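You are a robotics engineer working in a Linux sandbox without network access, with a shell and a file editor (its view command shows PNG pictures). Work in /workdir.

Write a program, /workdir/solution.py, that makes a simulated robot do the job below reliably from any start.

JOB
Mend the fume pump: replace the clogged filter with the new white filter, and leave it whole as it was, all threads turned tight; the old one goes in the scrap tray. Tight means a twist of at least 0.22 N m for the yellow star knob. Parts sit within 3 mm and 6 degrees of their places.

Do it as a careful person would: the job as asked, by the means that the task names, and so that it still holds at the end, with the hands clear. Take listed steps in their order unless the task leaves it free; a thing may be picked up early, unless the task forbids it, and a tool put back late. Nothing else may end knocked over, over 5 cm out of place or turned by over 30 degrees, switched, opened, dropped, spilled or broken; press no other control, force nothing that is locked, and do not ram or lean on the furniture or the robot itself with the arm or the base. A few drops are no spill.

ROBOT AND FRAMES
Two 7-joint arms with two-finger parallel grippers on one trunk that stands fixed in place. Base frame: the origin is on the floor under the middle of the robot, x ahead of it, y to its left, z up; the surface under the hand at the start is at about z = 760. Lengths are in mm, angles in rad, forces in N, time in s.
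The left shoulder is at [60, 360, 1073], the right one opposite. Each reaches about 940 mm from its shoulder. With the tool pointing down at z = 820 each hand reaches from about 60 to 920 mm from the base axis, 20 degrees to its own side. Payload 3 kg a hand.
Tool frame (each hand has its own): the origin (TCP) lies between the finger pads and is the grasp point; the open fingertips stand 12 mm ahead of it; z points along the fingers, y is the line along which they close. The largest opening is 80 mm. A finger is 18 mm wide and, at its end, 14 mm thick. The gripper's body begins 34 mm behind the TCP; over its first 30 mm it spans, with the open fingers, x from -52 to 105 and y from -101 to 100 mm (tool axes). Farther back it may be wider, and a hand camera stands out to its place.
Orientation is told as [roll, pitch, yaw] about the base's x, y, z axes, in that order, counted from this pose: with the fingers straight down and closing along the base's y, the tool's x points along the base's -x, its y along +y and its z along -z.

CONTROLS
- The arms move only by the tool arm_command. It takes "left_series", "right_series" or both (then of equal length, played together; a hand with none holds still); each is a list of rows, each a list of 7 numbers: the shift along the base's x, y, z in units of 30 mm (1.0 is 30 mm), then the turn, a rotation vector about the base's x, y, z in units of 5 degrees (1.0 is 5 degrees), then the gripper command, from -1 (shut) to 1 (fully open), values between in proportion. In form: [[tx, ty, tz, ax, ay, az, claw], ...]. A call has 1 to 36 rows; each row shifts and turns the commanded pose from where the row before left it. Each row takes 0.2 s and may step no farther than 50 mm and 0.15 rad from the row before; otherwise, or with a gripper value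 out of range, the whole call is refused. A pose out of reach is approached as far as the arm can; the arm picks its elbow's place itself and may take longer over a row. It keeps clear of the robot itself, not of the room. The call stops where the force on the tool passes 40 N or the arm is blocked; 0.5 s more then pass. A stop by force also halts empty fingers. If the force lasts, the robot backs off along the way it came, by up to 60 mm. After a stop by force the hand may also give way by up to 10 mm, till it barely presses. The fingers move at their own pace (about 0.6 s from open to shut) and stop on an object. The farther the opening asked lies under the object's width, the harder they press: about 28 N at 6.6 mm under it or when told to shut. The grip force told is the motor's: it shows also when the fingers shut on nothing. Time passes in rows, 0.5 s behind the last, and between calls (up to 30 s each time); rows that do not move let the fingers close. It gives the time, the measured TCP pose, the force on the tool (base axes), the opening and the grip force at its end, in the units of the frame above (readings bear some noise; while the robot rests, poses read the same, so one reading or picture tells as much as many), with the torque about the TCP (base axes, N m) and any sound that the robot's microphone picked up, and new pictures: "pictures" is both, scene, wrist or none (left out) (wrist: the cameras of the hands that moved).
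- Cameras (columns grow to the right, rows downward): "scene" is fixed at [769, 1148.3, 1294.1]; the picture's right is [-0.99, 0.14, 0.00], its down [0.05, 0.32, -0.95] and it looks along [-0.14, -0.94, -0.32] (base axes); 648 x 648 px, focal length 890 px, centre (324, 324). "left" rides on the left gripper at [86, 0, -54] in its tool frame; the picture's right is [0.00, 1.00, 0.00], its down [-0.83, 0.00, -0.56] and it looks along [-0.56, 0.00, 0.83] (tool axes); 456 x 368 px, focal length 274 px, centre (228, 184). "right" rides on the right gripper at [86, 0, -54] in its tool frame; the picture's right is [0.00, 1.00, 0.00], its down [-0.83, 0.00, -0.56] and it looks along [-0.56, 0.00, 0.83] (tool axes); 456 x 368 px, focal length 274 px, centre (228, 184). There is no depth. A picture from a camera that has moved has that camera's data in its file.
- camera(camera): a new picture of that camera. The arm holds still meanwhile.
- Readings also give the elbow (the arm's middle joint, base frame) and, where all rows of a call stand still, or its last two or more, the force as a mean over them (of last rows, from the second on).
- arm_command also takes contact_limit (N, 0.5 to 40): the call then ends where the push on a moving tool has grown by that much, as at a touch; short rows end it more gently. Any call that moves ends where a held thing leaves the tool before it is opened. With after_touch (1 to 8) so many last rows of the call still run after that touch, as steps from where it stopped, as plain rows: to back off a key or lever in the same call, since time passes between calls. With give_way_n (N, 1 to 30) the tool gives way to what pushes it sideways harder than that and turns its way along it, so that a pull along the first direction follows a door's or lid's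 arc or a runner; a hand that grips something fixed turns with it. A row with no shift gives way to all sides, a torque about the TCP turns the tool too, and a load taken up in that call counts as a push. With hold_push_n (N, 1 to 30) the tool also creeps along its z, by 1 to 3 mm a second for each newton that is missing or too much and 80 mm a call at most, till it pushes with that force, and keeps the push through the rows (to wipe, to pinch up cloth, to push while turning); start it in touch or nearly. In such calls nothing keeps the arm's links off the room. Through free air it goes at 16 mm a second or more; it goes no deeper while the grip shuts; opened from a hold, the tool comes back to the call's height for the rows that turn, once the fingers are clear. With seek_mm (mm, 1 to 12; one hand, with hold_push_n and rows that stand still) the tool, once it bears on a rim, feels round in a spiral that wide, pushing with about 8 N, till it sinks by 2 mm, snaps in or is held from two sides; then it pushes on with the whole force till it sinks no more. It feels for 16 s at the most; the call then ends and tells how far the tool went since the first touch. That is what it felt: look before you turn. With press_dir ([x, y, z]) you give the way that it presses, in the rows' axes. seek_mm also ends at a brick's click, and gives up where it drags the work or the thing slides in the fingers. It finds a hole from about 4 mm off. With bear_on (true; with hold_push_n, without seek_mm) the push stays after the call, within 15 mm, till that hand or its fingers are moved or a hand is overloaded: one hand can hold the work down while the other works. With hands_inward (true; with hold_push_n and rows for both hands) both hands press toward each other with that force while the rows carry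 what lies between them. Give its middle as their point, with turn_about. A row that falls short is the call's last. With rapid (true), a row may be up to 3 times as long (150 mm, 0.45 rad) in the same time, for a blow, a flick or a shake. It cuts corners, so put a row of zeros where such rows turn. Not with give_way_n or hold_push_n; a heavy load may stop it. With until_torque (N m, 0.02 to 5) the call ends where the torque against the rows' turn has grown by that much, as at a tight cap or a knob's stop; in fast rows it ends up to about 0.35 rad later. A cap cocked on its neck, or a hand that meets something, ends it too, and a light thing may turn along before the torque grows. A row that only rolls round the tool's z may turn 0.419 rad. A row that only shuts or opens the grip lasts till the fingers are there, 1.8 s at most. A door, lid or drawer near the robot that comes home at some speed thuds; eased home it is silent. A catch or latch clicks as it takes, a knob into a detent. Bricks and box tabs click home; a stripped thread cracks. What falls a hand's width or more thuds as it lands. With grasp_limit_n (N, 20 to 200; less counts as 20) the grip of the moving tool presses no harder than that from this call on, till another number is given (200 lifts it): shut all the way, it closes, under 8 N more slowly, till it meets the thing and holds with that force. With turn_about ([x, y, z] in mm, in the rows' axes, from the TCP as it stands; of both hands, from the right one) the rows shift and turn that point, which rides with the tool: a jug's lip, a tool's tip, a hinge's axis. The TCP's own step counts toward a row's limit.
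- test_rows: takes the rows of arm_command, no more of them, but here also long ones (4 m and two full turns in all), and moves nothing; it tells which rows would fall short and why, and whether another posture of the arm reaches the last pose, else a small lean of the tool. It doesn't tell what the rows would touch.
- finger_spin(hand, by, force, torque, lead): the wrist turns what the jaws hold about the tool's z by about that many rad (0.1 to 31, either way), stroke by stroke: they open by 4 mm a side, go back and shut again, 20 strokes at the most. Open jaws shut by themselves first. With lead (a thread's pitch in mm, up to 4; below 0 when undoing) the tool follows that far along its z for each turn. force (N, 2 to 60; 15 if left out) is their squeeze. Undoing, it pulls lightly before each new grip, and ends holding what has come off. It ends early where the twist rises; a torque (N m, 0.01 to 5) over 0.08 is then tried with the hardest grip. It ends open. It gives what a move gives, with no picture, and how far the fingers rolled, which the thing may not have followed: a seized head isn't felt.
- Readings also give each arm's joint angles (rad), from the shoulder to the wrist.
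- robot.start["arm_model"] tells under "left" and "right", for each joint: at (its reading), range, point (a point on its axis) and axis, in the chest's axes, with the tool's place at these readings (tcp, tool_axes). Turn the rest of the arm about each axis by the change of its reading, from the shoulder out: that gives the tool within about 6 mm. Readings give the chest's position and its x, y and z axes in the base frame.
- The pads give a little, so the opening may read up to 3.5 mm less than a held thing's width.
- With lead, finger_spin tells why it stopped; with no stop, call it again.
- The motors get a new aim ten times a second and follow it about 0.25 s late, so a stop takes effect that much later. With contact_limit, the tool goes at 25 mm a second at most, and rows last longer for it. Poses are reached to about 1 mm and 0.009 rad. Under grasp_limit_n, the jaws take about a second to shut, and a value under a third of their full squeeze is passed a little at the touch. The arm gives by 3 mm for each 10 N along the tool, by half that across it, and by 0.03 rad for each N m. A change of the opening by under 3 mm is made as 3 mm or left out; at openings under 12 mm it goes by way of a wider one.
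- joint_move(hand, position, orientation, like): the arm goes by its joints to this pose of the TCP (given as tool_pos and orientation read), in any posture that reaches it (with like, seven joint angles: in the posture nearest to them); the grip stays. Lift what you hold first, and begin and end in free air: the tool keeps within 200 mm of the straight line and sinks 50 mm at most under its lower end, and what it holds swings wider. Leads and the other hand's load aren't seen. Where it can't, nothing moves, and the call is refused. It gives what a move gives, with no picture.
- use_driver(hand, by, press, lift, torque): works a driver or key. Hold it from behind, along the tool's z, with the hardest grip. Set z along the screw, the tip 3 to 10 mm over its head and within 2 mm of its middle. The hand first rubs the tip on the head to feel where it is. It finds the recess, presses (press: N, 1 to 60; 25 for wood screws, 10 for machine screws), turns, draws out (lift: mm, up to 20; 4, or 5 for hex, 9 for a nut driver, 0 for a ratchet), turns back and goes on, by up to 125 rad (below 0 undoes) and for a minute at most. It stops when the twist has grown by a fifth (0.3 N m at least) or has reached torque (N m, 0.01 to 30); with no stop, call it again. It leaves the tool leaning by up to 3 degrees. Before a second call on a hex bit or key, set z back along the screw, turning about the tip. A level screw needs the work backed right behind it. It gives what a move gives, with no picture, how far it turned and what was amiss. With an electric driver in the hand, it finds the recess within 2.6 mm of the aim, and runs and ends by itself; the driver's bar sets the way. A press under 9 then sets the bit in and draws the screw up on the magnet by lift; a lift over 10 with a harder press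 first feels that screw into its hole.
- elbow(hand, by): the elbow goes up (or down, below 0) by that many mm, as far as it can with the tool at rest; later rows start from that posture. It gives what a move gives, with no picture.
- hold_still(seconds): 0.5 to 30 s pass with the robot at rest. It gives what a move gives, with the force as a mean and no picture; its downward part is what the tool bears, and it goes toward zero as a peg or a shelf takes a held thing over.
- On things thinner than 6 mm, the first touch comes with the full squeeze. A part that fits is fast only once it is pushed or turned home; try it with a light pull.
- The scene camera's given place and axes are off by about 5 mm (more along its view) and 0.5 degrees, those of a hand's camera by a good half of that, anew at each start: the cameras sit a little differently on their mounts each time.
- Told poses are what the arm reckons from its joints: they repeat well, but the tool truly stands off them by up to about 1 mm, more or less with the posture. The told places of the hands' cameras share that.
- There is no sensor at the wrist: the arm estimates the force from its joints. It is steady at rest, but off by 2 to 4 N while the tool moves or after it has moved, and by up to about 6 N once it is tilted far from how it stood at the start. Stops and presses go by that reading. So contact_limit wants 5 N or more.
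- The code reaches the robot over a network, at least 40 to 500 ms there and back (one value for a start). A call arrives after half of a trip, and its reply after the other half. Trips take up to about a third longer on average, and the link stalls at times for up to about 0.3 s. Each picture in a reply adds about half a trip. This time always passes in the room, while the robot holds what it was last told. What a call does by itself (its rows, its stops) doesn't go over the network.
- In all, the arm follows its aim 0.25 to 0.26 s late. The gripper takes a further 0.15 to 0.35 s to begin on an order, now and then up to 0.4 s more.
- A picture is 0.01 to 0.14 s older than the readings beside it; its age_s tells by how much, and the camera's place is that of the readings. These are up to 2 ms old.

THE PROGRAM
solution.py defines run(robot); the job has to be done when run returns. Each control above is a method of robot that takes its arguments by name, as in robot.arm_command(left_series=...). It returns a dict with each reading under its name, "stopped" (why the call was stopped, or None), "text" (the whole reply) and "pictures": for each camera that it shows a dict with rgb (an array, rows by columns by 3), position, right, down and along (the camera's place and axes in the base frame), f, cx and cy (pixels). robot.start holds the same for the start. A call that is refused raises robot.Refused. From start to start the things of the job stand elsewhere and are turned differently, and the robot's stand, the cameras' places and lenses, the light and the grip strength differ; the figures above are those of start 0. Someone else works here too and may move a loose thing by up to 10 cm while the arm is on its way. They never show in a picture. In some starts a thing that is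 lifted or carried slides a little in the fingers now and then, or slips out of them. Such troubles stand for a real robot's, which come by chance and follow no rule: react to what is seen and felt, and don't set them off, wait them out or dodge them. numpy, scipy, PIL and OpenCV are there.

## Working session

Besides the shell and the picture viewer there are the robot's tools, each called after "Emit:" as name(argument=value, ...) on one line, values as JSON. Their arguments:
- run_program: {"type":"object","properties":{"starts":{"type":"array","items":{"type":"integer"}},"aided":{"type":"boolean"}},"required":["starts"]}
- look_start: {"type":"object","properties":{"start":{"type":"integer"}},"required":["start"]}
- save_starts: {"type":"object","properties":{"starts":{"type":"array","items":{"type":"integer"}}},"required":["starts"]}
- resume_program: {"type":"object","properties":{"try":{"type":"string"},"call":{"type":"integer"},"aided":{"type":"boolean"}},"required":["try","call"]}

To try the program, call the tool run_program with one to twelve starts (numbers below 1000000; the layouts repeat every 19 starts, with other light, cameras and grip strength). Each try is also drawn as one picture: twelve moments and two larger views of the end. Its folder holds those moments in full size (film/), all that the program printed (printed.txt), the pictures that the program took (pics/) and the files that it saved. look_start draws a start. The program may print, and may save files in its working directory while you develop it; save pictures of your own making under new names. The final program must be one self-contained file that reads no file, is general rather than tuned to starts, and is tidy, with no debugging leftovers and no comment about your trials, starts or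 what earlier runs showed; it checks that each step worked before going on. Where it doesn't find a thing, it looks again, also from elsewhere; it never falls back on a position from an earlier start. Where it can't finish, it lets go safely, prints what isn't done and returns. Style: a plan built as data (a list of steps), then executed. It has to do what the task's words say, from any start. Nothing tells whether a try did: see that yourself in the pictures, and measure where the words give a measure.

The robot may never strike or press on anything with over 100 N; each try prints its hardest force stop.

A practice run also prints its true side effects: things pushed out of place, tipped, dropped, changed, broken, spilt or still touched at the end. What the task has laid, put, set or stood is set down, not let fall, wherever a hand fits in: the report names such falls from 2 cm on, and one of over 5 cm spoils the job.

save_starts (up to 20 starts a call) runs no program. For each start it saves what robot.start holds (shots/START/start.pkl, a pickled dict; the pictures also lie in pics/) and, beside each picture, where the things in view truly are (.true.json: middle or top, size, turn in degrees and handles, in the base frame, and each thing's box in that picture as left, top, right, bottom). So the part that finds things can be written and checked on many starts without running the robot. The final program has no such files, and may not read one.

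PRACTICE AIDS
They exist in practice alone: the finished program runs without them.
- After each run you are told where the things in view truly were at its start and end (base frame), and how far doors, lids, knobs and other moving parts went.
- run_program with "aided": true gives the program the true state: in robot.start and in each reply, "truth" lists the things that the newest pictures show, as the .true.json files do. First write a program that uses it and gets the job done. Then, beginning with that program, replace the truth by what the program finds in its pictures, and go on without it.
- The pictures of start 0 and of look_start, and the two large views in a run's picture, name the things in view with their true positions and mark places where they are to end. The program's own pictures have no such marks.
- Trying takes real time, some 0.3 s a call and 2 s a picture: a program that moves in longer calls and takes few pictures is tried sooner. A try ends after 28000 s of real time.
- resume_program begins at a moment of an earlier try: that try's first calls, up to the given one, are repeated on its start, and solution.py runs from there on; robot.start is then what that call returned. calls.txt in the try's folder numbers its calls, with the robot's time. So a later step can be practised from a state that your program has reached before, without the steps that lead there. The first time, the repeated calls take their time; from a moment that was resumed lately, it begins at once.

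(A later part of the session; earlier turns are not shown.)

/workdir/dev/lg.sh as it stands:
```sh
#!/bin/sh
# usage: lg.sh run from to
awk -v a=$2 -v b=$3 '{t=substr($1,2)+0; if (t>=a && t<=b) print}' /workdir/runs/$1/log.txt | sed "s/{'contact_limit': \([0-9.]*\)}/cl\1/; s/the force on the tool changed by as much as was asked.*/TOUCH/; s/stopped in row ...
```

```bash
cd /workdir/dev; for s in 301 309; do echo == $s; grep -n -i "40 N\|passed\|overload\|blocked" ../runs/023_start$s/log.txt | cut -c1-330; done; for s in 300 301 302 303 304 305 306 307 308 309 310 311; do echo -n "$s: "; grep "until_torque" ../runs/023_start$s/log.txt | tail -12 | sed 's/.* T \([-0-9.]*\) gap.*\] *\(.*\)/\1\2/' | sed 's/stopped.*/S/; s/the .*/S/' | tr '\n' ' '; echo; done
```

```text
== 301
103:[206.9 #80]    r 1  [654.2, -464.8, 839.6] [  0.   -0.4 -10.2] F [2.3, 2.0, -0.4] T 0.02 gap 42.5 J [-0.2  0.5  0.1 -0. ] e[-1.1 -0.4 -0.5] stopped in row 1 (right hand): the force on the tool passed its limit at 40 N (the reading stops so far: 1, the hardest at 40 N
104:stopped in row 1 (right hand): the force on the tool passed its limit at 40 N (the readings are from after the stop); the commanded pose is now the measured one
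105:[208.1 #81]    r 2  [653.7, -464.7, 884.9] [  0.   -0.4 -10.2] F [1.4, 1.2, -1.7] T 0.01 gap 42.5 J [-0.2  0.4  0.1 -0. ] e[-0.5  0.1  0.3]  stops so far: 1, the hardest at 40 N
109:[213.6 #83]    r 16  [635.7, -29.6, 931.7] [ 0.1  0.3 29.8] F [0.8, 0.2, 0.4] T -0.07 gap 42.5 J [ 0.2  0.5  0.3 -0.2] e[1.  1.1 0.2]  stops so far: 1, the hardest at 40 N
113:[215.9 #85]    r 1  [634.6, -30.7, 916.1] [-0.3  0.  29.8] F [1.5, 0.4, 0.9] T 0.0 gap 42.5 J [ 0.2  0.5  0.3 -0.2] e[-0.1  0.  -0.4]  stops so far: 1, the hardest at 40 N
114:[218.5 #86]    r 8 {'contact_limit': 8} [635.0, -30.7, 886.8] [ 0.1 -0.1 29.9] F [0.8, -0.9, -0.2] T 0.09 gap 42.5 J [ 0.2  0.6  0.3 -0.2]   stops so far: 1, the hardest at 40 N
115:[220.0 #87]    r 1  [634.9, -30.6, 886.7] [ 0.1 -0.1 29.9] F [0.5, -0.8, -0.3] T 0.08 gap 18.5 J [ 0.2  0.6  0.3 -0.2] e[0.1 0.1 0.1]  stops so far: 1, the hardest at 40 N
116:[222.8 #88]    r 10 {'contact_limit': 10} [634.7, -31.2, 935.2] [ 0.1 -0.1 29.9] F [0.2, 1.1, -2.2] T -0.17 gap 18.5 J [ 0.2  0.5  0.3 -0.2]   stops so far: 1, the hardest at 40 N
117:[226.8 #89]    r 15  [685.6, -304.5, 824.3] [-0.3 -0.2  5. ] F [0.7, 0.0, -0.4] T -0.06 gap 18.5 J [-0.1  0.6  0.1 -0.1] e[0.6 0.4 0.6]  stops so far: 1, the hardest at 40 N
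120:[229.7 #91]    r 1  [685.8, -304.6, 812.3] [ 0.1 -0.5  5. ] F [0.3, -0.1, 1.1] T 0.04 gap 18.5 J [-0.1  0.6  0.1 -0.1] e[0.6 0.5 0.6]  stops so far: 1, the hardest at 40 N
121:[232.9 #92]    r 11 {'contact_limit': 7.0} [685.4, -304.6, 776.5] [ 0.1 -0.4  5. ] F [0.5, -0.2, -0.7] T 0.08 gap 18.0 J [-0.   0.7  0.1 -0.2]  stopped in row 11 (right hand): the force on the tool changed by as much as was asked; the stops so far: 1, the hardest at 40 N
123:[234.4 #93]    r 1  [685.5, -304.7, 776.5] [ 0.1 -0.4  5. ] F [0.8, -0.2, -1.2] T 0.05 gap 33.8 J [-0.   0.7  0.1 -0.2] e[0. 0. 0.]  stops so far: 1, the hardest at 40 N
124:[235.6 #94]    r 2  [685.0, -304.8, 820.8] [ 0.1 -0.4  5. ] F [2.0, 1.2, -3.0] T -0.11 gap 33.8 J [-0.1  0.6  0.1 -0.1] e[-0.5 -0.1 -0.7]  stops so far: 1, the hardest at 40 N
128:[240.8 #96]    r 14  [429.8, -480.0, 1090.3] [0.1 0.1 0. ] F [1.8, 0.7, -0.7] T -0.11 gap 33.8 J [-0.3 -0.5 -0.  -0. ] e[-0.2  0.   0.3]  stops so far: 1, the hardest at 40 N
129:[247.0 #97]    l 27  [592.5, 29.3, 985.0] [ -0.1  15.  164.4] F [0.6, 0.8, -0.5] T 0.2 gap 79.9 J [ 0.6  0.2  0.  -0.1] e[ 0.5 -0.7  0. ]  stops so far: 1, the hardest at 40 N
133:[253.6 #99]    l 21  [604.2, 43.8, 1010.2] [  0.3  -6.  -45.9] F [1.0, -0.3, -0.9] T 0.11 gap 79.9 J [ 0.8  0.3 -0.3  0.1] e[-0.5 -1.3  0.2]  stops so far: 1, the hardest at 40 N
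137:[258.1 #101]    l 11  [615.1, 10.8, 975.8] [-0.3 -5.8 29. ] F [0.2, -0.6, -0.5] T 0.03 gap 79.9 J [ 1.   0.4 -0.5  0.1] e[ 0.5 -0.1  0.8]  stops so far: 1, the hardest at 40 N
142:[261.9 #103]    l 7  [553.3, 197.8, 1088.9] [ -0.1   0.1 -18.2] F [1.1, -1.9, -1.8] T 0.1 gap 79.9 J [ 0.8 -0.1 -0.5 -0.1] e[-0.4  0.6 -1.1]  stops so far: 1, the hardest at 40 N
144:[266.1 #105]    l 9  [634.2, -30.3, 918.7] [  0.5 -30.1 -34.2] F [-0.2, -0.6, -1.0] T 0.32 gap 77.0 J [ 0.8  0.5 -0.2  0.4] e[-0.2 -0.9  0.7]  stops so far: 1, the hardest at 40 N
148:[268.7 #107]    l 1  [634.2, -28.0, 903.9] [ -0.1 -30.2 -34.4] F [0.0, -1.3, -1.0] T 0.43 gap 77.0 J [ 0.8  0.5 -0.1  0.4] e[0.6 0.7 0.9]  stops so far: 1, the hardest at 40 N
149:[271.1 #108]    l 8 {'contact_limit': 8} [633.7, -28.9, 872.8] [ -0.1 -30.1 -34.4] F [0.8, -2.2, 0.7] T 0.34 gap 77.0 J [ 0.7  0.6 -0.1  0.4]   stops so far: 1, the hardest at 40 N
150:[273.0 #109]    l 1  [633.7, -28.8, 872.8] [ -0.1 -30.1 -34.4] F [0.9, -2.3, 0.6] T 0.34 gap 50.9 J [ 0.7  0.6 -0.1  0.4] e[-0.1 -0.2 -0.1]  stops so far: 1, the hardest at 40 N
151:[277.6 #110]    l 19 {'contact_limit': 10} [633.5, -28.5, 965.9] [ -0.1 -30.1 -34.4] F [1.3, 0.3, -1.8] T 0.09 gap 50.9 J [ 0.9  0.4 -0.3  0.4]   stops so far: 1, the hardest at 40 N
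152:[280.7 #111]    l 11  [555.2, 240.2, 979.9] [ -0.2 -30.  -13.6] F [0.5, -2.1, -2.6] T 0.06 gap 50.9 J [ 0.8 -0.1 -0.6 -0.3] e[ 0.1 -0.2  0.1]  stops so far: 1, the hardest at 40 N
156:[285.8 #113]    l 9  [661.3, 216.6, 861.5] [  0.3 -30.2 -13.3] F [0.1, -1.3, 0.3] T 0.28 gap 50.9 J [0.4 0.5 0.  0.9] e[0.3 0.2 0.7]  stops so far: 1, the hardest at 40 N
159:[289.0 #115]    l 1  [660.6, 216.4, 849.2] [  0.1 -30.6 -13.3] F [0.7, -0.7, -2.0] T 0.11 gap 50.9 J [0.3 0.5 0.1 0.9] e[-0.4  0.3  0.3]  stops so far: 1, the hardest at 40 N
161:[292.4 #116]    l 13 {'contact_limit': 7.0} [661.0, 216.9, 809.2] [  0.1 -30.6 -13.3] F [1.0, 0.6, -0.6] T 0.25 gap 50.9 J [0.1 0.6 0.3 0.8]  stopped in row 13 (left hand): the force on the tool changed by as much as was asked; the  stops so far: 1, the hardest at 40 N
163:[293.9 #117]    l 1  [660.5, 215.8, 809.3] [  0.1 -30.6 -13.4] F [1.2, 0.1, -0.9] T 0.24 gap 67.0 J [0.1 0.6 0.3 0.8] e[-0.4 -0.8  0.1]  stops so far: 1, the hardest at 40 N
164:[295.2 #118]    l 2  [660.6, 216.3, 854.8] [  0.  -30.6 -13.4] F [0.6, -0.7, -0.9] T 0.2 gap 67.0 J [0.3 0.5 0.1 0.9] e[-0.1  0.1  0.5]  stops so far: 1, the hardest at 40 N
168:[301.2 #120]    l 14  [429.8, 479.9, 1089.5] [ 0.  -0.1  0. ] F [-0.2, -1.0, -0.9] T 0.08 gap 67.0 J [ 0.5 -0.7 -0.7 -0.5] e[-0.2 -0.1 -0.5]  stops so far: 1, the hardest at 40 N
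169:[304.9 #121]    r 14  [655.7, -196.1, 852.0] [ -0.2 -29.8  45.3] F [1.5, 1.8, 0.8] T -0.13 gap 77.3 J [-0.   0.5  0.4  1. ] e[-0.5 -0.1  0. ]  stops so far: 1, the hardest at 40 N
172:[307.4 #123]    r 1  [657.0, -197.2, 836.6] [ -0.2 -29.8  45.3] F [0.8, 1.5, 2.0] T -0.08 gap 77.3 J [-0.   0.5  0.4  1. ] e[ 0.2 -0.3 -0.4]  stops so far: 1, the hardest at 40 N
173:[309.8 #124]    r 8 {'contact_limit': 8} [656.7, -197.0, 806.8] [ -0.2 -29.7  45.3] F [2.4, 2.0, 0.7] T 0.21 gap 77.3 J [-0.1  0.6  0.4  1. ]   stops so far: 1, the hardest at 40 N
174:[311.7 #125]    r 1  [656.6, -196.7, 807.3] [ -0.1 -30.1  45.2] F [3.1, 1.6, 0.3] T 0.2 gap 50.2 J [-0.1  0.6  0.5  1. ] e[-0.2  0.3  0.4]  stops so far: 1, the hardest at 40 N
175:[314.8 #126]    r 11  [548.1, -70.7, 979.9] [  0.6 -30.1  30.8] F [2.1, 1.8, -0.8] T -0.19 gap 50.2 J [0.5 0.1 0.1 0. ] e[-0.6 -0.5 -0.4]  stops so far: 1, the hardest at 40 N
179:[318.3 #128]    r 3  [633.5, -31.4, 980.5] [ -0.1 -30.   30. ] F [2.0, 1.7, -1.0] T -0.13 gap 50.2 J [ 0.5  0.3  0.  -0. ] e[ 0.4 -0.3  0.3]  stops so far: 1, the hardest at 40 N
182:[321.4 #130]    r 1  [632.8, -31.4, 967.5] [  0.2 -30.4  29.4] F [4.0, 3.0, 0.8] T 0.02 gap 50.2 J [ 0.5  0.3  0.  -0. ] e[-0.2 -0.2 -0.6]  stops so far: 1, the hardest at 40 N
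183:[327.7 #131]    r 26 {'contact_limit': 7.0} [633.1, -31.0, 872.8] [  0.  -30.7  29.5] F [3.4, 1.1, 1.4] T 0.25 gap 50.2 J [ 0.5  0.5 -0.  -0.1]  stopped in row 26 (right hand): the force on the tool changed by as much as was asked; the stops so far: 1, the hardest at 40 N
185:[329.2 #132]    r 1  [633.1, -30.9, 872.9] [ -0.3 -30.2  29.6] F [2.9, 1.5, 0.9] T 0.26 gap 67.2 J [ 0.5  0.5 -0.  -0.1] e[0.1 0.2 0.1]  stops so far: 1, the hardest at 40 N
186:[331.2 #133]    r 2  [633.0, -30.5, 917.9] [ -0.3 -30.2  29.6] F [1.6, 1.8, 0.9] T -0.11 gap 67.2 J [ 0.5  0.4 -0.  -0.1] e[-0.   0.5  0.1]  stops so far: 1, the hardest at 40 N
191:[336.3 #135]    r 14  [684.7, -305.4, 821.9] [ 0.1 -0.2  5.3] F [0.2, 0.4, -1.4] T 0.01 gap 44.2 J [ 0.2  0.6 -0.1  0.1] e[ 0.4 -0.3  0.4]  stops so far: 1, the hardest at 40 N
194:[338.6 #137]    r 1  [684.2, -305.0, 805.8] [ 0.1 -0.1  4.8] F [1.6, 1.3, -0.8] T -0.05 gap 44.2 J [ 0.2  0.6 -0.1  0.1] e[ 0.1  0.4 -0.7]  stops so far: 1, the hardest at 40 N
195:[341.1 #138]    r 8 {'contact_limit': 8} [684.2, -305.5, 776.5] [ 0.1 -0.1  4.8] F [0.8, 0.5, -1.1] T -0.04 gap 44.2 J [ 0.2  0.7 -0.1  0.1]   stops so far: 1, the hardest at 40 N
196:[343.1 #139]    r 1  [684.1, -305.5, 776.4] [ 0.1 -0.1  4.8] F [0.5, 0.5, -1.4] T -0.06 gap 18.0 J [ 0.2  0.7 -0.1  0.1] e[-0.1 -0.2 -0.1]  stops so far: 1, the hardest at 40 N
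197:[346.9 #140]    r 15  [648.8, -11.0, 949.0] [ 0.   0.1 30.6] F [0.7, 0.4, -1.5] T 0.11 gap 18.0 J [ 0.5  0.5  0.1 -0.1] e[-0.6  1.1 -0.4]  stops so far: 1, the hardest at 40 N
201:[349.8 #142]    r 1  [633.5, -30.7, 949.7] [ 0.   0.  29.7] F [0.9, 1.6, -1.1] T 0.07 gap 18.0 J [ 0.4  0.5  0.1 -0.1] e[-0.6  0.3  0.3]  stops so far: 1, the hardest at 40 N
204:[352.8 #144]    r 1  [634.2, -31.0, 937.4] [ 0.2 -0.3 29.8] F [-0.5, 0.6, -0.1] T -0.05 gap 18.0 J [ 0.4  0.5  0.1 -0.1] e[ 0.1  0.  -0. ]  stops so far: 1, the hardest at 40 N
205:[356.8 #145]    r 15 {'contact_limit': 7.0} [634.2, -30.6, 886.5] [ 0.2 -0.3 29.8] F [1.5, 1.1, 0.0] T 0.07 gap 18.0 J [ 0.5  0.6  0.1 -0. ]  stopped in row 15 (right hand): the force on the tool changed by as much as was asked; the stops so far: 1, the hardest at 40 N
207:[358.2 #146]    r 1  [634.1, -30.6, 886.4] [ 0.2 -0.3 29.8] F [1.2, 1.3, -0.2] T 0.06 gap 33.8 J [ 0.5  0.6  0.1 -0. ] e[-0.1  0.2 -0.1]  stops so far: 1, the hardest at 40 N
208:[359.5 #147]    r 2  [633.9, -30.9, 930.8] [-0.3 -0.5 29.8] F [-1.0, 1.0, -0.7] T 0.03 gap 33.8 J [ 0.5  0.5  0.1 -0. ] e[-0.2 -0.2 -0.7]  stops so far: 1, the hardest at 40 N
213:[364.9 #149]    r 16  [653.7, -465.0, 886.7] [ 0.1  0.  -9.9] F [0.1, 1.2, -0.4] T 0.01 gap 52.8 J [ 0.   0.4 -0.2  0.1] e[-0.8 -0.3  0.7]  stops so far: 1, the hardest at 40 N
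216:[367.6 #151]    r 1  [655.2, -464.2, 871.0] [ 0.1  0.1 -9.9] F [2.2, 1.8, -0.8] T 0.01 gap 52.8 J [ 0.   0.5 -0.2  0.1] e[0.4 0.4 0. ]  stops so far: 1, the hardest at 40 N
217:[370.1 #152]    r 8 {'contact_limit': 8} [654.9, -464.1, 840.6] [ 0.1  0.  -9.8] F [0.8, 1.3, -0.5] T 0.03 gap 52.8 J [ 0.   0.5 -0.2  0.2]   stops so far: 1, the hardest at 40 N
218:[372.0 #153]    r 1  [654.9, -464.1, 840.7] [ 0.1  0.  -9.9] F [1.1, 1.7, -0.2] T 0.04 gap 27.4 J [ 0.   0.5 -0.2  0.2] e[-0.   0.1 -0.1]  stops so far: 1, the hardest at 40 N
219:[376.7 #154]    r 19  [630.5, -24.0, 1014.0] [-0.2  0.  30.6] F [0.0, 0.0, -1.6] T -0.05 gap 27.4 J [ 0.5  0.4  0.1 -0. ] e[ 0.7 -0.2  0.2]  stops so far: 1, the hardest at 40 N
223:[379.9 #156]    r 1  [634.5, -30.1, 1014.3] [-0.1  0.  29.7] F [0.8, 0.4, -2.8] T 0.02 gap 27.4 J [ 0.5  0.4  0.1 -0. ] e[-0.4  0.5  0.5]  stops so far: 1, the hardest at 40 N
226:[382.8 #158]    r 1  [635.2, -30.5, 1001.1] [-0.1  0.  29.7] F [1.4, -0.1, -1.3] T -0.1 gap 27.4 J [ 0.5  0.4  0.1 -0. ] e[-0.1 -0.2 -0.8]  stops so far: 1, the hardest at 40 N
227:[388.6 #159]    r 28 {'contact_limit': 7.0} [635.0, -30.6, 914.7] [-0.1  0.  29.7] F [0.3, 2.4, -1.4] T -0.11 gap 27.4 J [ 0.5  0.5  0.1 -0.1]  stopped in row 24 (right hand): the force on the tool changed by as much as was asked; the stops so far: 1, the hardest at 40 N
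229:[390.6 #160]    r 6 {'contact_limit': 7.0} [635.0, -30.3, 901.1] [-0.1  0.  29.7] F [0.3, 2.1, 1.2] T 0.14 gap 27.4 J [ 0.5  0.5  0.1 -0.1]  stopped in row 6 (right hand): the force on the tool changed by as much as was asked; the  stops so far: 1, the hardest at 40 N
231:[391.9 #161]    r 1  [635.1, -30.3, 901.1] [-0.1  0.  29.7] F [0.2, 2.2, 0.8] T 0.13 gap 43.2 J [ 0.5  0.5  0.1 -0.1] e[0.  0.1 0. ]  stops so far: 1, the hardest at 40 N
232:[393.2 #162]    r 2  [636.1, -29.9, 946.1] [ 0.3  0.1 29.8] F [-0.1, 1.9, -0.9] T -0.09 gap 43.2 J [ 0.4  0.5  0.1 -0. ] e[1.  0.4 0. ]  stops so far: 1, the hardest at 40 N
237:[398.5 #164]    r 15  [578.1, -309.6, 821.6] [-0.1  0.   5.8] F [1.0, 1.2, -0.2] T 0.02 gap 58.3 J [ 0.2  0.4 -0.1  0.1] e[-0.8  0.1 -0.4]  stops so far: 1, the hardest at 40 N
240:[401.2 #166]    r 1  [578.8, -309.8, 807.2] [-0.1  0.   5.3] F [0.7, 0.8, 0.2] T -0.13 gap 58.3 J [ 0.2  0.4 -0.1  0.1] e[-0.   0.1  0.2]  stops so far: 1, the hardest at 40 N
241:[403.6 #167]    r 8 {'contact_limit': 8} [579.5, -310.0, 776.3] [-0.1  0.   5.3] F [1.1, 0.9, 0.0] T -0.07 gap 58.3 J [ 0.2  0.5 -0.1  0.1]   stops so far: 1, the hardest at 40 N
242:[405.5 #168]    r 1  [579.6, -309.9, 776.4] [-0.1 -0.1  5.4] F [1.1, 0.9, 0.1] T -0.08 gap 30.7 J [ 0.2  0.5 -0.1  0.1] e[ 0.4  0.  -0.2]  stops so far: 1, the hardest at 40 N
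243:[409.4 #169]    r 15  [648.7, -11.7, 949.7] [ 0.   0.  30.4] F [1.7, 0.7, -0.8] T 0.05 gap 30.7 J [ 0.4  0.5  0.1 -0.1] e[-1.1  0.2  0.3]  stops so far: 1, the hardest at 40 N
247:[416.6 #171]    r 23  [633.5, -30.1, 950.3] [  -0.1    0.1 -160.6] F [0.8, 1.3, -1.7] T -0.16 gap 30.7 J [ 0.   0.5  0.6 -0.4] e[-0.3  1.3  0.9]  stops so far: 1, the hardest at 40 N
250:[419.6 #173]    r 1  [634.4, -30.8, 937.5] [   0.2   -0.3 -160.2] F [0.6, 1.9, 0.6] T -0.06 gap 30.7 J [ 0.   0.6  0.6 -0.4] e[-0.2  0.1  0. ]  stops so far: 1, the hardest at 40 N
251:[421.6 #174]    r 6 {'contact_limit': 7.0} [634.7, -30.7, 923.1] [   0.1   -0.3 -160.2] F [0.5, 2.0, 0.6] T -0.02 gap 30.7 J [ 0.   0.6  0.6 -0.4]  stopped in row 6 (right hand): the force on the tool changed by as much as was asked; the  stops so far: 1, the hardest at 40 N
253:[424.3 #175]    r 26 {'give_way_n': 2, 'hold_push_n': 4, 'until_torque': 0.35} [634.8, -30.7, 922.9] [  0.1  -0.2 160.3] F [1.1, 1.8, -0.5] T -0.07 gap 30.7 J [ 0.1  0.6  0.5 -0.3]  stopped in row 9 (right hand): the torque grew by the amount asked; the commanded pose is  stops so far: 1, the hardest at 40 N
255:[425.9 #176]    r 10 {'contact_limit': 6} [634.8, -30.7, 922.9] [  0.1  -0.2 160.3] F [-0.1, 1.2, -1.0] T -0.06 gap 30.7 J [ 0.1  0.6  0.5 -0.3]  stopped in row 4 (right hand): the force on the tool changed by as much as was asked; the  stops so far: 1, the hardest at 40 N
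257:[427.0 #177]    r 1  [634.8, -30.7, 922.9] [  0.1  -0.2 160.3] F [0.6, 1.7, -1.1] T -0.06 gap 30.7 J [ 0.1  0.6  0.5 -0.3] e[0. 0. 0.]  stops so far: 1, the hardest at 40 N
258:[431.0 #178]    r 10 {'give_way_n': 2, 'until_torque': 0.35} [634.8, -30.8, 922.9] [ 0.1 -0.4 11.6] F [0.4, 1.9, -0.5] T -0.03 gap 30.7 J [ 0.5  0.5  0.  -0. ]  stopped in row 8 (right hand): the torque grew by the amount asked; the commanded pose is  stops so far: 1, the hardest at 40 N
260:[432.2 #179]    r 2 {'until_torque': 0.35} [634.8, -30.8, 922.8] [ 0.1 -0.3  7.8] F [0.7, 1.1, -0.3] T -0.08 gap 30.7 J [ 0.5  0.5  0.  -0. ]   stops so far: 1, the hardest at 40 N
261:[434.3 #180]    r 4 {'give_way_n': 2, 'until_torque': 0.35} [634.8, -30.8, 922.7] [  0.   -0.1 -40.3] F [0.9, 1.5, 0.2] T -0.05 gap 30.7 J [ 0.6  0.5 -0.1  0.1]   stops so far: 1, the hardest at 40 N
262:[435.7 #181]    r 1  [634.9, -30.9, 922.7] [  0.   -0.1 -40.2] F [1.1, 1.1, 0.5] T 0.01 gap 47.8 J [ 0.6  0.5 -0.1  0.1] e[ 0.1 -0.1  0. ]  stops so far: 1, the hardest at 40 N
263:[439.0 #182]    r 12  [634.9, -31.6, 923.2] [   0.1    0.1 -159.7] F [0.8, 1.9, -1.1] T -0.09 gap 47.8 J [-0.   0.6  0.6 -0.4] e[ 0.1 -0.8 -0.2]  stops so far: 1, the hardest at 40 N
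< truncated lines 80-182 >
...  [735.9, 19.0, 922.5] [  -0.2    0.  -160.6] F [2.6, -1.1, 0.7] T -0.14 gap 47.6 J [ 0.2  1.   0.5 -0.5] e[ 0.3 -0.2  0.4]  stops so far: 1, the hardest at 40 N
262:[444.6 #188]    r 1  [735.8, 19.0, 922.2] [  -0.2    0.  -160.9] F [3.0, -2.0, 1.3] T 0.06 gap 30.8 J [ 0.2  1.   0.5 -0.5] e[ 0.1 -0.1 -0.1]  stops so far: 1, the hardest at 40 N
263:[448.5 #189]    r 12 {'give_way_n': 2, 'until_torque': 0.35} [735.2, 19.2, 921.6] [  0.   -0.3 -40.8] F [4.9, 3.0, 0.8] T -0.02 gap 30.8 J [ 0.6  0.9 -0.1  0.1]   stops so far: 1, the hardest at 40 N
264:[450.3 #190]    r 1  [735.2, 19.2, 921.6] [  0.   -0.2 -41. ] F [1.7, -0.3, 0.8] T 0.02 gap 47.6 J [ 0.6  0.9 -0.1  0.1] e[0. 0. 0.]  stops so far: 1, the hardest at 40 N
265:[453.5 #191]    r 12  [735.0, 18.5, 922.3] [   0.    -0.3 -160.2] F [1.1, -0.6, 0.2] T -0.13 gap 47.6 J [ 0.2  1.   0.5 -0.5] e[-0.5 -0.6  0.9]  stops so far: 1, the hardest at 40 N
266:[455.4 #192]    r 1  [734.7, 18.9, 922.2] [  -0.1   -0.3 -160.6] F [1.2, -0.4, 0.2] T -0.11 gap 30.8 J [ 0.2  1.   0.5 -0.5] e[-0.6  0.1  0.3]  stops so far: 1, the hardest at 40 N
267:[459.3 #193]    r 12 {'give_way_n': 2, 'until_torque': 0.35} [736.1, 18.6, 921.5] [ -0.1  -0.6 -40.9] F [-0.4, -3.6, 0.9] T -0.13 gap 30.8 J [ 0.6  0.9 -0.1  0.1]   stops so far: 1, the hardest at 40 N
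268:[460.7 #194]    r 1  [736.4, 19.5, 922.7] [ -0.1  -0.6 -40.9] F [0.8, -1.6, 0.7] T -0.16 gap 47.6 J [ 0.6  0.9 -0.1  0.1] e[0.3 0.9 1.2]  stops so far: 1, the hardest at 40 N
269:[463.9 #195]    r 12  [735.8, 19.5, 921.4] [   0.3   -0.3 -160.2] F [0.6, 0.4, 0.4] T -0.25 gap 47.6 J [ 0.2  1.   0.5 -0.5] e[0.3 0.6 0.6]  stops so far: 1, the hardest at 40 N
270:[465.9 #196]    r 1  [735.9, 19.2, 920.9] [   0.4   -0.4 -160.6] F [1.9, -2.4, 0.5] T -0.21 gap 30.8 J [ 0.2  1.   0.5 -0.5] e[ 0.3 -0.  -0.2]  stops so far: 1, the hardest at 40 N
271:[470.9 #197]    r 12 {'give_way_n': 2, 'until_torque': 0.35} [735.1, 19.1, 920.4] [  0.3  -0.4 -41. ] F [0.1, 0.4, 0.3] T -0.24 gap 30.8 J [ 0.6  0.9 -0.1  0.1]   stops so far: 1, the hardest at 40 N
272:[472.3 #198]    r 1  [735.4, 19.2, 921.6] [  0.3  -0.4 -40.9] F [0.6, -0.5, -0.1] T -0.12 gap 47.6 J [ 0.6  0.9 -0.1  0.1] e[0.3 0.1 1.2]  stops so far: 1, the hardest at 40 N
273:[475.5 #199]    r 12  [735.6, 18.6, 920.5] [   0.1    0.  -160.6] F [1.1, 0.5, 0.3] T -0.22 gap 47.6 J [ 0.2  1.   0.5 -0.5] e[ 0.1 -0.4  0.4]  stops so far: 1, the hardest at 40 N
274:[477.4 #200]    r 1  [735.4, 18.8, 920.4] [   0.1    0.  -160.9] F [0.9, 0.0, 0.8] T -0.16 gap 30.8 J [ 0.2  1.   0.5 -0.5] e[-0.1 -0.   0.1]  stops so far: 1, the hardest at 40 N
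275:[481.3 #201]    r 12 {'give_way_n': 2, 'until_torque': 0.35} [735.2, 19.3, 920.0] [  0.2  -0.5 -40.9] F [3.1, 1.9, 0.9] T -0.19 gap 30.8 J [ 0.6  0.9 -0.1  0.1]   stops so far: 1, the hardest at 40 N
276:[482.7 #202]    r 1  [735.5, 18.1, 920.6] [  0.6  -0.7 -40.7] F [1.9, -0.4, -0.5] T -0.11 gap 47.6 J [ 0.6  0.9 -0.1  0.1] e[ 0.3 -1.2  0.6]  stops so far: 1, the hardest at 40 N
277:[485.9 #203]    r 12  [735.3, 18.5, 919.6] [   0.3   -0.3 -160.3] F [1.3, -1.5, 1.1] T -0.21 gap 47.6 J [ 0.2  1.   0.5 -0.5] e[-0.1 -0.5  0.2]  stops so far: 1, the hardest at 40 N
278:[487.8 #204]    r 1  [735.4, 18.8, 920.0] [   0.2   -0.4 -160.7] F [1.3, -2.8, 1.4] T -0.14 gap 30.8 J [ 0.2  1.   0.5 -0.5] e[0.1 0.  0.5]  stops so far: 1, the hardest at 40 N
279:[489.0 #205]    r 2 {'give_way_n': 2, 'until_torque': 0.35} [735.3, 18.8, 920.0] [  0.2  -0.3 179.3] F [2.0, -0.5, 0.7] T -0.2 gap 30.8 J [ 0.2  1.   0.5 -0.4]   stops so far: 1, the hardest at 40 N
280:[490.2 #206]    r 2 {'give_way_n': 2, 'until_torque': 0.35} [735.3, 18.8, 919.9] [  0.    0.  159.3] F [4.0, -0.2, 0.2] T -0.03 gap 30.8 J [ 0.3  1.   0.4 -0.4]   stops so far: 1, the hardest at 40 N
281:[491.4 #207]    r 2 {'give_way_n': 2, 'until_torque': 0.35} [735.4, 18.9, 919.9] [ -0.2   0.  139.1] F [1.4, -1.0, 0.1] T -0.11 gap 30.8 J [ 0.3  0.9  0.4 -0.3]   stops so far: 1, the hardest at 40 N
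282:[492.9 #208]    r 2 {'give_way_n': 2, 'until_torque': 0.35} [735.4, 18.9, 919.8] [ -0.2   0.  123.4] F [0.9, -1.3, 0.7] T 0.06 gap 30.8 J [ 0.3  0.9  0.3 -0.3]  stopped in row 2 (right hand): the torque grew by the amount asked; the commanded pose is  stops so far: 1, the hardest at 40 N
284:[494.0 #209]    r 2 {'until_torque': 0.35} [735.4, 18.9, 919.8] [ -0.2   0.  119.1] F [2.1, -1.3, 0.6] T -0.05 gap 30.8 J [ 0.3  0.9  0.3 -0.3]   stops so far: 1, the hardest at 40 N
285:[495.2 #210]    r 2 {'give_way_n': 2, 'until_torque': 0.35} [735.4, 18.9, 919.8] [-0.2 -0.1 99. ] F [1.7, 0.4, 0.1] T -0.18 gap 30.8 J [ 0.4  0.9  0.3 -0.2]   stops so far: 1, the hardest at 40 N
286:[496.5 #211]    r 2 {'give_way_n': 2, 'until_torque': 0.35} [735.4, 18.9, 919.8] [-0.1 -0.1 92.1] F [-0.7, -1.6, 1.4] T -0.09 gap 30.8 J [ 0.4  0.9  0.3 -0.2]  stopped in row 2 (right hand): the torque grew by the amount asked; the commanded pose is  stops so far: 1, the hardest at 40 N
288:[497.7 #212]    r 2 {'until_torque': 0.35} [735.4, 18.9, 919.8] [-0.2 -0.1 88.1] F [1.3, -1.7, 0.8] T -0.04 gap 30.8 J [ 0.4  0.9  0.2 -0.2]   stops so far: 1, the hardest at 40 N
289:[498.9 #213]    r 2 {'give_way_n': 2, 'until_torque': 0.35} [735.5, 18.9, 919.7] [-0.2 -0.1 68. ] F [0.1, -1.0, 0.7] T -0.12 gap 30.8 J [ 0.4  0.9  0.2 -0.2]   stops so far: 1, the hardest at 40 N
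290:[500.2 #214]    r 2 {'give_way_n': 2, 'until_torque': 0.35} [735.5, 18.9, 919.7] [-0.1 -0.1 47.9] F [-0.6, -1.4, 1.5] T -0.24 gap 30.8 J [ 0.4  0.9  0.1 -0.1]   stops so far: 1, the hardest at 40 N
291:[501.5 #215]    r 2 {'give_way_n': 2, 'until_torque': 0.35} [735.5, 18.9, 919.6] [-0.1 -0.1 28. ] F [-2.0, -1.0, 1.0] T -0.02 gap 30.8 J [ 0.5  0.9  0.1 -0.1]   stops so far: 1, the hardest at 40 N
292:[502.7 #216]    r 2 {'give_way_n': 2, 'until_torque': 0.35} [735.5, 18.9, 919.6] [-0.1  0.   8. ] F [3.8, -0.3, -0.2] T -0.19 gap 30.8 J [ 0.5  0.9  0.  -0. ]   stops so far: 1, the hardest at 40 N
293:[503.9 #217]    r 2 {'give_way_n': 2, 'until_torque': 0.35} [735.5, 18.8, 919.6] [  0.   -0.1 -12.2] F [3.5, 0.5, 0.5] T -0.04 gap 30.8 J [ 0.5  0.9 -0.   0. ]   stops so far: 1, the hardest at 40 N
294:[505.1 #218]    r 2 {'give_way_n': 2, 'until_torque': 0.35} [735.5, 18.8, 919.5] [  0.   -0.1 -32.2] F [0.4, -1.2, 0.1] T -0.02 gap 30.8 J [ 0.6  0.9 -0.1  0.1]   stops so far: 1, the hardest at 40 N
295:[506.3 #219]    r 2 {'give_way_n': 2, 'until_torque': 0.35} [735.5, 18.8, 919.5] [  0.   -0.1 -40.4] F [0.6, -0.9, 1.3] T -0.22 gap 30.8 J [ 0.6  0.9 -0.1  0.1]   stops so far: 1, the hardest at 40 N
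296:[507.7 #220]    r 1  [735.5, 18.8, 919.5] [  0.   -0.1 -40.4] F [0.9, -0.7, 1.0] T -0.19 gap 47.6 J [ 0.6  0.9 -0.1  0.1] e[0. 0. 0.]  stops so far: 1, the hardest at 40 N
297:[510.8 #221]    r 12  [735.8, 19.0, 919.8] [   0.1    0.4 -160.2] F [0.4, 0.0, 0.2] T -0.23 gap 47.6 J [ 0.2  1.   0.5 -0.5] e[ 0.4 -0.   1. ]  stops so far: 1, the hardest at 40 N
298:[512.7 #222]    r 1  [735.7, 18.9, 919.6] [   0.1    0.3 -160.6] F [-0.2, -0.7, 0.6] T -0.16 gap 30.8 J [ 0.2  1.   0.5 -0.5] e[ 0.1 -0.1  0.3]  stops so far: 1, the hardest at 40 N
299:[513.9 #223]    r 2 {'give_way_n': 2, 'until_torque': 0.35} [735.7, 18.8, 919.6] [  0.    0.3 179.2] F [3.3, 0.1, 0.0] T 0.05 gap 30.8 J [ 0.2  1.   0.5 -0.4]   stops so far: 1, the hardest at 40 N
300:[515.1 #224]    r 2 {'give_way_n': 2, 'until_torque': 0.35} [735.7, 18.7, 919.5] [  0.    0.3 159.2] F [-0.6, -1.4, 0.7] T -0.11 gap 30.8 J [ 0.3  1.   0.4 -0.4]   stops so far: 1, the hardest at 40 N
301:[516.3 #225]    r 2 {'give_way_n': 2, 'until_torque': 0.35} [735.6, 18.6, 919.5] [  0.   -0.3 139.2] F [1.7, 0.0, 1.2] T -0.06 gap 30.8 J [ 0.3  1.   0.4 -0.3]   stops so far: 1, the hardest at 40 N
302:[517.5 #226]    r 2 {'give_way_n': 2, 'until_torque': 0.35} [735.6, 18.6, 919.5] [  0.   -0.3 119.2] F [1.1, -0.6, 0.5] T 0.02 gap 30.8 J [ 0.3  0.9  0.3 -0.3]   stops so far: 1, the hardest at 40 N
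303:[518.8 #227]    r 2 {'give_way_n': 2, 'until_torque': 0.35} [735.5, 18.6, 919.4] [ 0.  -0.3 99.4] F [0.9, -1.4, 0.6] T 0.05 gap 30.8 J [ 0.3  0.9  0.3 -0.2]   stops so far: 1, the hardest at 40 N
304:[520.3 #228]    r 2 {'give_way_n': 2, 'until_torque': 0.35} [735.4, 18.6, 919.4] [-0.1 -0.2 79.5] F [1.1, -0.9, 0.8] T -0.05 gap 30.8 J [ 0.4  0.9  0.2 -0.2]  stopped in row 2 (right hand): the torque grew by the amount asked; the commanded pose is  stops so far: 1, the hardest at 40 N
306:[521.5 #229]    r 2 {'until_torque': 0.35} [735.4, 18.6, 919.4] [-0.1 -0.1 75.5] F [-0.3, -1.1, 0.1] T -0.14 gap 30.8 J [ 0.4  0.9  0.2 -0.2]   stops so far: 1, the hardest at 40 N
307:[522.9 #230]    r 2 {'give_way_n': 2, 'until_torque': 0.35} [735.3, 18.6, 919.4] [-0.1 -0.1 62.4] F [1.3, -0.7, 1.7] T -0.05 gap 30.8 J [ 0.4  0.9  0.2 -0.1]  stopped in row 2 (right hand): the torque grew by the amount asked; the commanded pose is  stops so far: 1, the hardest at 40 N
309:[524.1 #231]    r 2 {'until_torque': 0.35} [735.3, 18.6, 919.3] [-0.1 -0.1 58.3] F [1.1, -0.6, 0.9] T -0.18 gap 30.8 J [ 0.4  0.9  0.2 -0.1]   stops so far: 1, the hardest at 40 N
310:[525.3 #232]    r 2 {'give_way_n': 2, 'until_torque': 0.35} [735.2, 18.7, 919.3] [-0.1 -0.2 38. ] F [1.4, -1.7, 1.5] T -0.19 gap 30.8 J [ 0.4  0.9  0.1 -0.1]   stops so far: 1, the hardest at 40 N
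311:[526.6 #233]    r 2 {'give_way_n': 2, 'until_torque': 0.35} [735.2, 18.7, 919.3] [ 0.  -0.1 34.2] F [0.1, -0.3, 1.2] T -0.05 gap 30.8 J [ 0.5  0.9  0.1 -0.1]  stopped in row 2 (right hand): the torque grew by the amount asked; the commanded pose is  stops so far: 1, the hardest at 40 N
313:[527.7 #234]    r 2 {'until_torque': 0.35} [735.2, 18.7, 919.3] [ 0.  -0.1 30.4] F [1.2, -0.7, 1.6] T -0.16 gap 30.8 J [ 0.5  0.9  0.1 -0.1]   stops so far: 1, the hardest at 40 N
314:[529.0 #235]    r 2 {'give_way_n': 2, 'until_torque': 0.35} [735.2, 18.8, 919.2] [ 0.  -0.1 10.2] F [0.8, -0.6, 0.5] T -0.17 gap 30.8 J [ 0.5  0.9  0.  -0. ]   stops so far: 1, the hardest at 40 N
315:[530.2 #236]    r 2 {'give_way_n': 2, 'until_torque': 0.35} [735.2, 18.9, 919.2] [ 0.  -0.1 -9.6] F [0.0, -0.7, 1.0] T -0.19 gap 30.8 J [ 0.5  0.9 -0.   0. ]   stops so far: 1, the hardest at 40 N
316:[531.5 #237]    r 2 {'give_way_n': 2, 'until_torque': 0.35} [735.2, 19.0, 919.2] [  0.   -0.1 -17.1] F [2.2, -2.4, 1.0] T 0.01 gap 30.8 J [ 0.5  0.9 -0.   0. ]  stopped in row 2 (right hand): the torque grew by the amount asked; the commanded pose is  stops so far: 1, the hardest at 40 N
318:[532.7 #238]    r 2 {'until_torque': 0.35} [735.2, 19.0, 919.2] [  0.   -0.1 -21.3] F [1.7, -1.0, 1.2] T 0.01 gap 30.8 J [ 0.5  0.9 -0.1  0. ]   stops so far: 1, the hardest at 40 N
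319:[533.9 #239]    r 2 {'give_way_n': 2, 'until_torque': 0.35} [735.1, 19.4, 919.2] [  0.    0.  -40.7] F [1.9, 0.1, 0.2] T -0.22 gap 30.8 J [ 0.6  0.9 -0.1  0.1]   stops so far: 1, the hardest at 40 N
320:[535.3 #240]    r 1  [735.1, 19.3, 919.2] [  0.    0.  -40.7] F [1.4, -0.5, 0.2] T -0.23 gap 47.6 J [ 0.6  0.9 -0.1  0.1] e[ 0.  -0.1  0. ]  stops so far: 1, the hardest at 40 N
321:[538.6 #241]    r 12  [734.8, 18.4, 918.1] [   0.     0.2 -160.5] F [0.1, -0.6, -0.3] T -0.21 gap 47.6 J [ 0.2  1.   0.5 -0.5] e[-0.6 -0.6 -0. ]  stops so far: 1, the hardest at 40 N
322:[540.6 #242]    r 1  [734.9, 18.5, 918.3] [  -0.1    0.2 -160.8] F [0.2, 0.0, -0.3] T -0.17 gap 30.8 J [ 0.2  1.   0.5 -0.5] e[-0.2 -0.2  0.2]  stops so far: 1, the hardest at 40 N
323:[541.9 #243]    r 2 {'give_way_n': 2, 'until_torque': 0.35} [734.9, 18.7, 918.2] [ -0.1   0.2 179.3] F [1.6, -1.2, 0.6] T -0.06 gap 30.8 J [ 0.2  1.   0.5 -0.4]   stops so far: 1, the hardest at 40 N
324:[543.1 #244]    r 2 {'give_way_n': 2, 'until_torque': 0.35} [735.0, 18.8, 918.2] [  0.    0.  159.7] F [1.1, -3.6, 0.7] T -0.12 gap 30.8 J [ 0.3  1.   0.4 -0.4]   stops so far: 1, the hardest at 40 N
325:[544.4 #245]    r 2 {'give_way_n': 2, 'until_torque': 0.35} [735.1, 18.6, 918.2] [  0.   -0.1 147.8] F [-0.9, -2.6, 1.9] T -0.27 gap 30.8 J [ 0.3  1.   0.4 -0.4]  stopped in row 2 (right hand): the torque grew by the amount asked; the commanded pose is  stops so far: 1, the hardest at 40 N
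327:[545.6 #246]    r 2 {'until_torque': 0.35} [735.2, 18.6, 918.1] [  0.   -0.1 145.1] F [3.1, -0.4, 0.1] T 0.32 gap 30.8 J [ 0.3  1.   0.4 -0.3]   stops so far: 1, the hardest at 40 N
328:[546.8 #247]    r 2 {'until_torque': 0.35} [735.1, 18.4, 918.1] [  0.    0.  141.3] F [-0.4, -3.2, 1.8] T 0.27 gap 30.8 J [ 0.3  1.   0.4 -0.3]   stops so far: 1, the hardest at 40 N
329:[548.0 #248]    r 2 {'until_torque': 0.35} [734.8, 18.2, 918.1] [  0.    0.  137.1] F [0.1, -2.8, 2.5] T 0.23 gap 30.8 J [ 0.3  0.9  0.4 -0.3]   stops so far: 1, the hardest at 40 N
330:[549.1 #249]    r 2 {'until_torque': 0.35} [734.6, 18.2, 918.1] [  0.1  -0.1 133.5] F [-1.6, -2.3, 0.7] T 0.43 gap 30.8 J [ 0.3  0.9  0.4 -0.3]   stops so far: 1, the hardest at 40 N
331:[550.3 #250]    r 2 {'until_torque': 0.35} [734.6, 18.2, 918.1] [  0.1  -0.1 129.3] F [-3.5, -5.0, 2.2] T 0.39 gap 30.8 J [ 0.3  0.9  0.4 -0.3]   stops so far: 1, the hardest at 40 N
332:[551.5 #251]    r 2 {'until_torque': 0.35} [734.1, 18.3, 918.1] [  0.    0.1 125.5] F [-4.9, -7.4, 2.6] T 0.5 gap 30.8 J [ 0.3  0.9  0.3 -0.3]   stops so far: 1, the hardest at 40 N
333:[552.8 #252]    r 1  [735.1, 18.8, 918.0] [  0.    0.2 124.4] F [0.4, -1.3, 0.5] T -0.18 gap 47.9 J [ 0.3  0.9  0.3 -0.3] e[ 0.7  0.5 -0.1]  stops so far: 1, the hardest at 40 N
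334:[554.0 #253]    r 2  [735.6, 18.5, 962.4] [  0.    0.2 124.4] F [1.9, -0.7, -0.3] T -0.13 gap 47.9 J [ 0.3  0.9  0.3 -0.3] e[ 0.9 -0.  -0.7]  stops so far: 1, the hardest at 40 N
338:[559.6 #255]    r 17  [428.6, -479.4, 1090.2] [-0.1 -0.2 -0.1] F [1.6, -0.7, 0.6] T -0.04 gap 47.9 J [-0.3 -0.5 -0.  -0. ] e[-1.4  0.6  0.2]  stops so far: 1, the hardest at 40 N
300: 0.11 0.11 -0.03 -0.02 0.04 0.29S -0.05 0.53 0.11S 0.5 0.45 0.85 
301: -0.08stops so far: 1, S -0.07stops so far: 1, S -0.16stops so far: 1, S -0.02stops so far: 1, S 0.05S 0.34stops so far: 1, S 0.3stops so far: 1, S 0.12stops so far: 1, S 0.4stops so far: 1, S 0.47stops so far: 1, S 0.53stops so far: 1, S 0.59stops so far: 1, S 
302: -0.04 -0.07 -0.17 -0.17 -0.02 -0.01 -0.03 0.08 0.49 0.37 0.57 0.79 
303: 0.07 0.17 0.2 0.3 0.22 0.13 0.18 0.06S 0.24 -0.22S 0.71 0.76 
304: -0.21 0.01 -0.03 0.22 0.28 0.2 0.22 0.33 0.29 -0.46S 0.59 0.45 
305: 0.14 0.12 0.28 0.38 0.37 0.3 0.42 0.17 0.34 0.55 0.6 0.62 
306: -0.23 0.15 0.08 -0.06 0.08 0.31 0.44 0.36 0.48 0.31 0.63 0.56 
307: -0.05 -0.06 -0.12 -0.07 -0.03 -0.23S 0.07 0.43 -0.07S 0.52 0.49 0.63 
308: 0.09 0.34 0.25 0.29 0.25 0.2 0.28 0.12 0.25 0.36 0.75 0.71 
309: 0.01S 0.01stops so far: 1, S -0.22stops so far: 1, S -0.06stops so far: 1, S -0.12stops so far: 1, S -0.27S 0.32stops so far: 1, S 0.27stops so far: 1, S 0.23stops so far: 1, S 0.43stops so far: 1, S 0.39stops so far: 1, S 0.5stops so far: 1, S 
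310: 0.24 0.24 -0.01 0.01S 0.09 0.18 0.4 0.39 0.23 0.22 0.58 0.52 
311: 0.14 0.16 0.2 0.06S 0.24 0.42 0.46 0.36 0.31 0.46 0.65 0.73 
```

View /workdir/runs/023_start300/film.png

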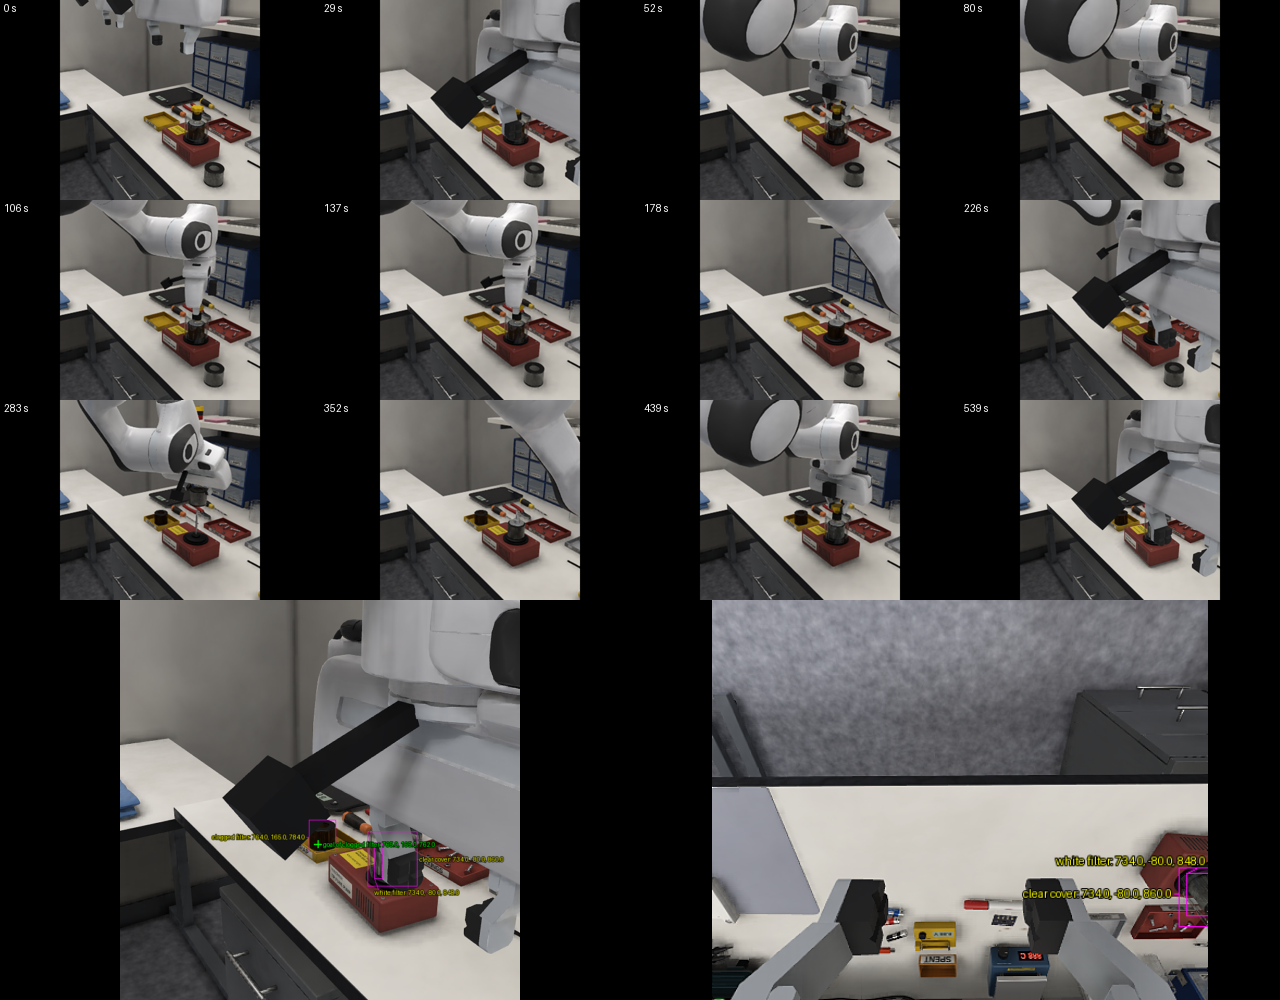

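```bash
cd /workdir/dev; sed -i 's/; s\/yellow star/; s\/stops so far.*\/\/; s\/yellow star/' lg.sh; ./lg.sh 023_start301 194 208.5 200; echo; t=$(grep -m1 "passed its limit" ../runs/023_start309/log.txt | sed 's/\[\([0-9]*\).*/\1/'); ./lg.sh 023_start309 $((t-12)) $((t+4)) 200; grep -m3 -A3 "^80\b\|^ *80[ :.]" ../runs/023_start301/calls.txt | cut -c1-300
```

```text
[194.2 #75] r 20 cl10 [635.1,-30.9,999.7] [ 0. 0. 29.7] F [0.9,0.6,-2.7] T -0.08 gap 27.6 J [ 0.2 0.4 0.4 -0.2] 
[199.1 #76] r 20 [654.4,-465.3,887.7] [-0.1 -0.1 -9.7] F [0.6,0.6,0.2] T 0.0 gap 27.6 J [-0.2 0.4 0.1 -0. ] e[ 0. -0.4 0.2] 
[200.2 #77] pic 11 right [654.2,-465.2,887.8] gap 27.6
[200.2 #77] seek_held clear cover [ 654.2 -465.8 847.5] head -39 tilt 0.3 r=0.76 (0.6s) 
[202.1 #78] r 1 [655.0,-464.6,876.2] [ -0.1 -0.1 -10.3] F [0.1,1.4,-0.6] T 0.06 gap 27.6 J [-0.2 0.4 0.1 -0. ] e[ 0.4 -0.1 0.6] 
[205.4 #79] r 11 cl7.0 [655.8,-464.3,840.1] [ 0. -0.4 -10.2] F [2.2,2.0,-1.1] T -0.08 gap 27.6 J [-0.2 0.5 0.1 -0. ] row11 TOUCH
[206.9 #80] r 1 [654.2,-464.8,839.6] [ 0. -0.4 -10.2] F [2.3,2.0,-0.4] T 0.02 gap 42.5 J [-0.2 0.5 0.1 -0. ] e[-1.1 -0.4 -0.5] row1 the force on the tool passed its limit at 40 N (the reading 
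[208.1 #81] r 2 [653.7,-464.7,884.9] [ 0. -0.4 -10.2] F [1.4,1.2,-1.7] T 0.01 gap 42.5 J [-0.2 0.4 0.1 -0. ] e[-0.5 0.1 0.3] 

[346.7 #147] r 2 [731.1,16.4,931.7] [ 0.2 0.2 29.2] F [1.7,-0.7,0.1] T -0.48 gap 33.6 J [ 0.4 0.9 0.1 -0.1] e[-0.7 -0.5 0. ] 
[347.6 #148] pic 31 right [731.3,16.4,931.6] gap 33.6
[347.6 #148] seek_near fume pump [735.9 19.1 835.5] head -0 tilt 0.0 r=0.76 (0.0s) 
[347.6 #148] seek_near clamp disc [735.8 19. 876.9] head -1 tilt 0.0 r=0.72 (0.1s) 
[347.6 #148] STEP put the cover back
[352.3 #149] r 16 [742.3,-383.9,885.8] [ 0.1 -0.1 -1.9] F [1.2,-0.2,0.6] T 0.0 gap 52.6 J [-0. 0.6 -0. 0. ] e[ 0.4 0.4 -0.2] 
[353.2 #150] pic 32 right [742.1,-383.8,885.9] gap 52.6
[353.2 #150] seek_near clear cover [ 741.6 -384.5 800.2] head -34 tilt 0.0 r=0.80 (0.1s) 
[354.5 #151] r 1 [741.9,-384.5,871.3] [ 0.1 -0.1 -1.9] F [1.3,-0.2,-0.1] T -0.01 gap 52.6 J [-0. 0.6 -0. 0. ] e[ 0.3 -0. 0.3] 
[356.9 #152] r 8 cl8 [742.2,-384.6,840.9] [ 0.1 -0.2 -1.9] F [1.3,-1.2,0.6] T -0.1 gap 52.6 J [-0. 0.7 -0. 0. ] 
[358.2 #153] r 1 [742.3,-385.0,840.7] [ 0.1 -0.1 -1.9] F [1.0,-1.3,0.4] T -0.06 gap 27.4 J [-0. 0.7 -0. 0. ] e[ 0.3 -0.5 -0.2] row1 the force on the tool passed its limit at 40 N (the reading 
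80 206.9 s arm_command
81 208.1 s arm_command
82 209.2 s arm_command
83 213.6 s arm_command
```

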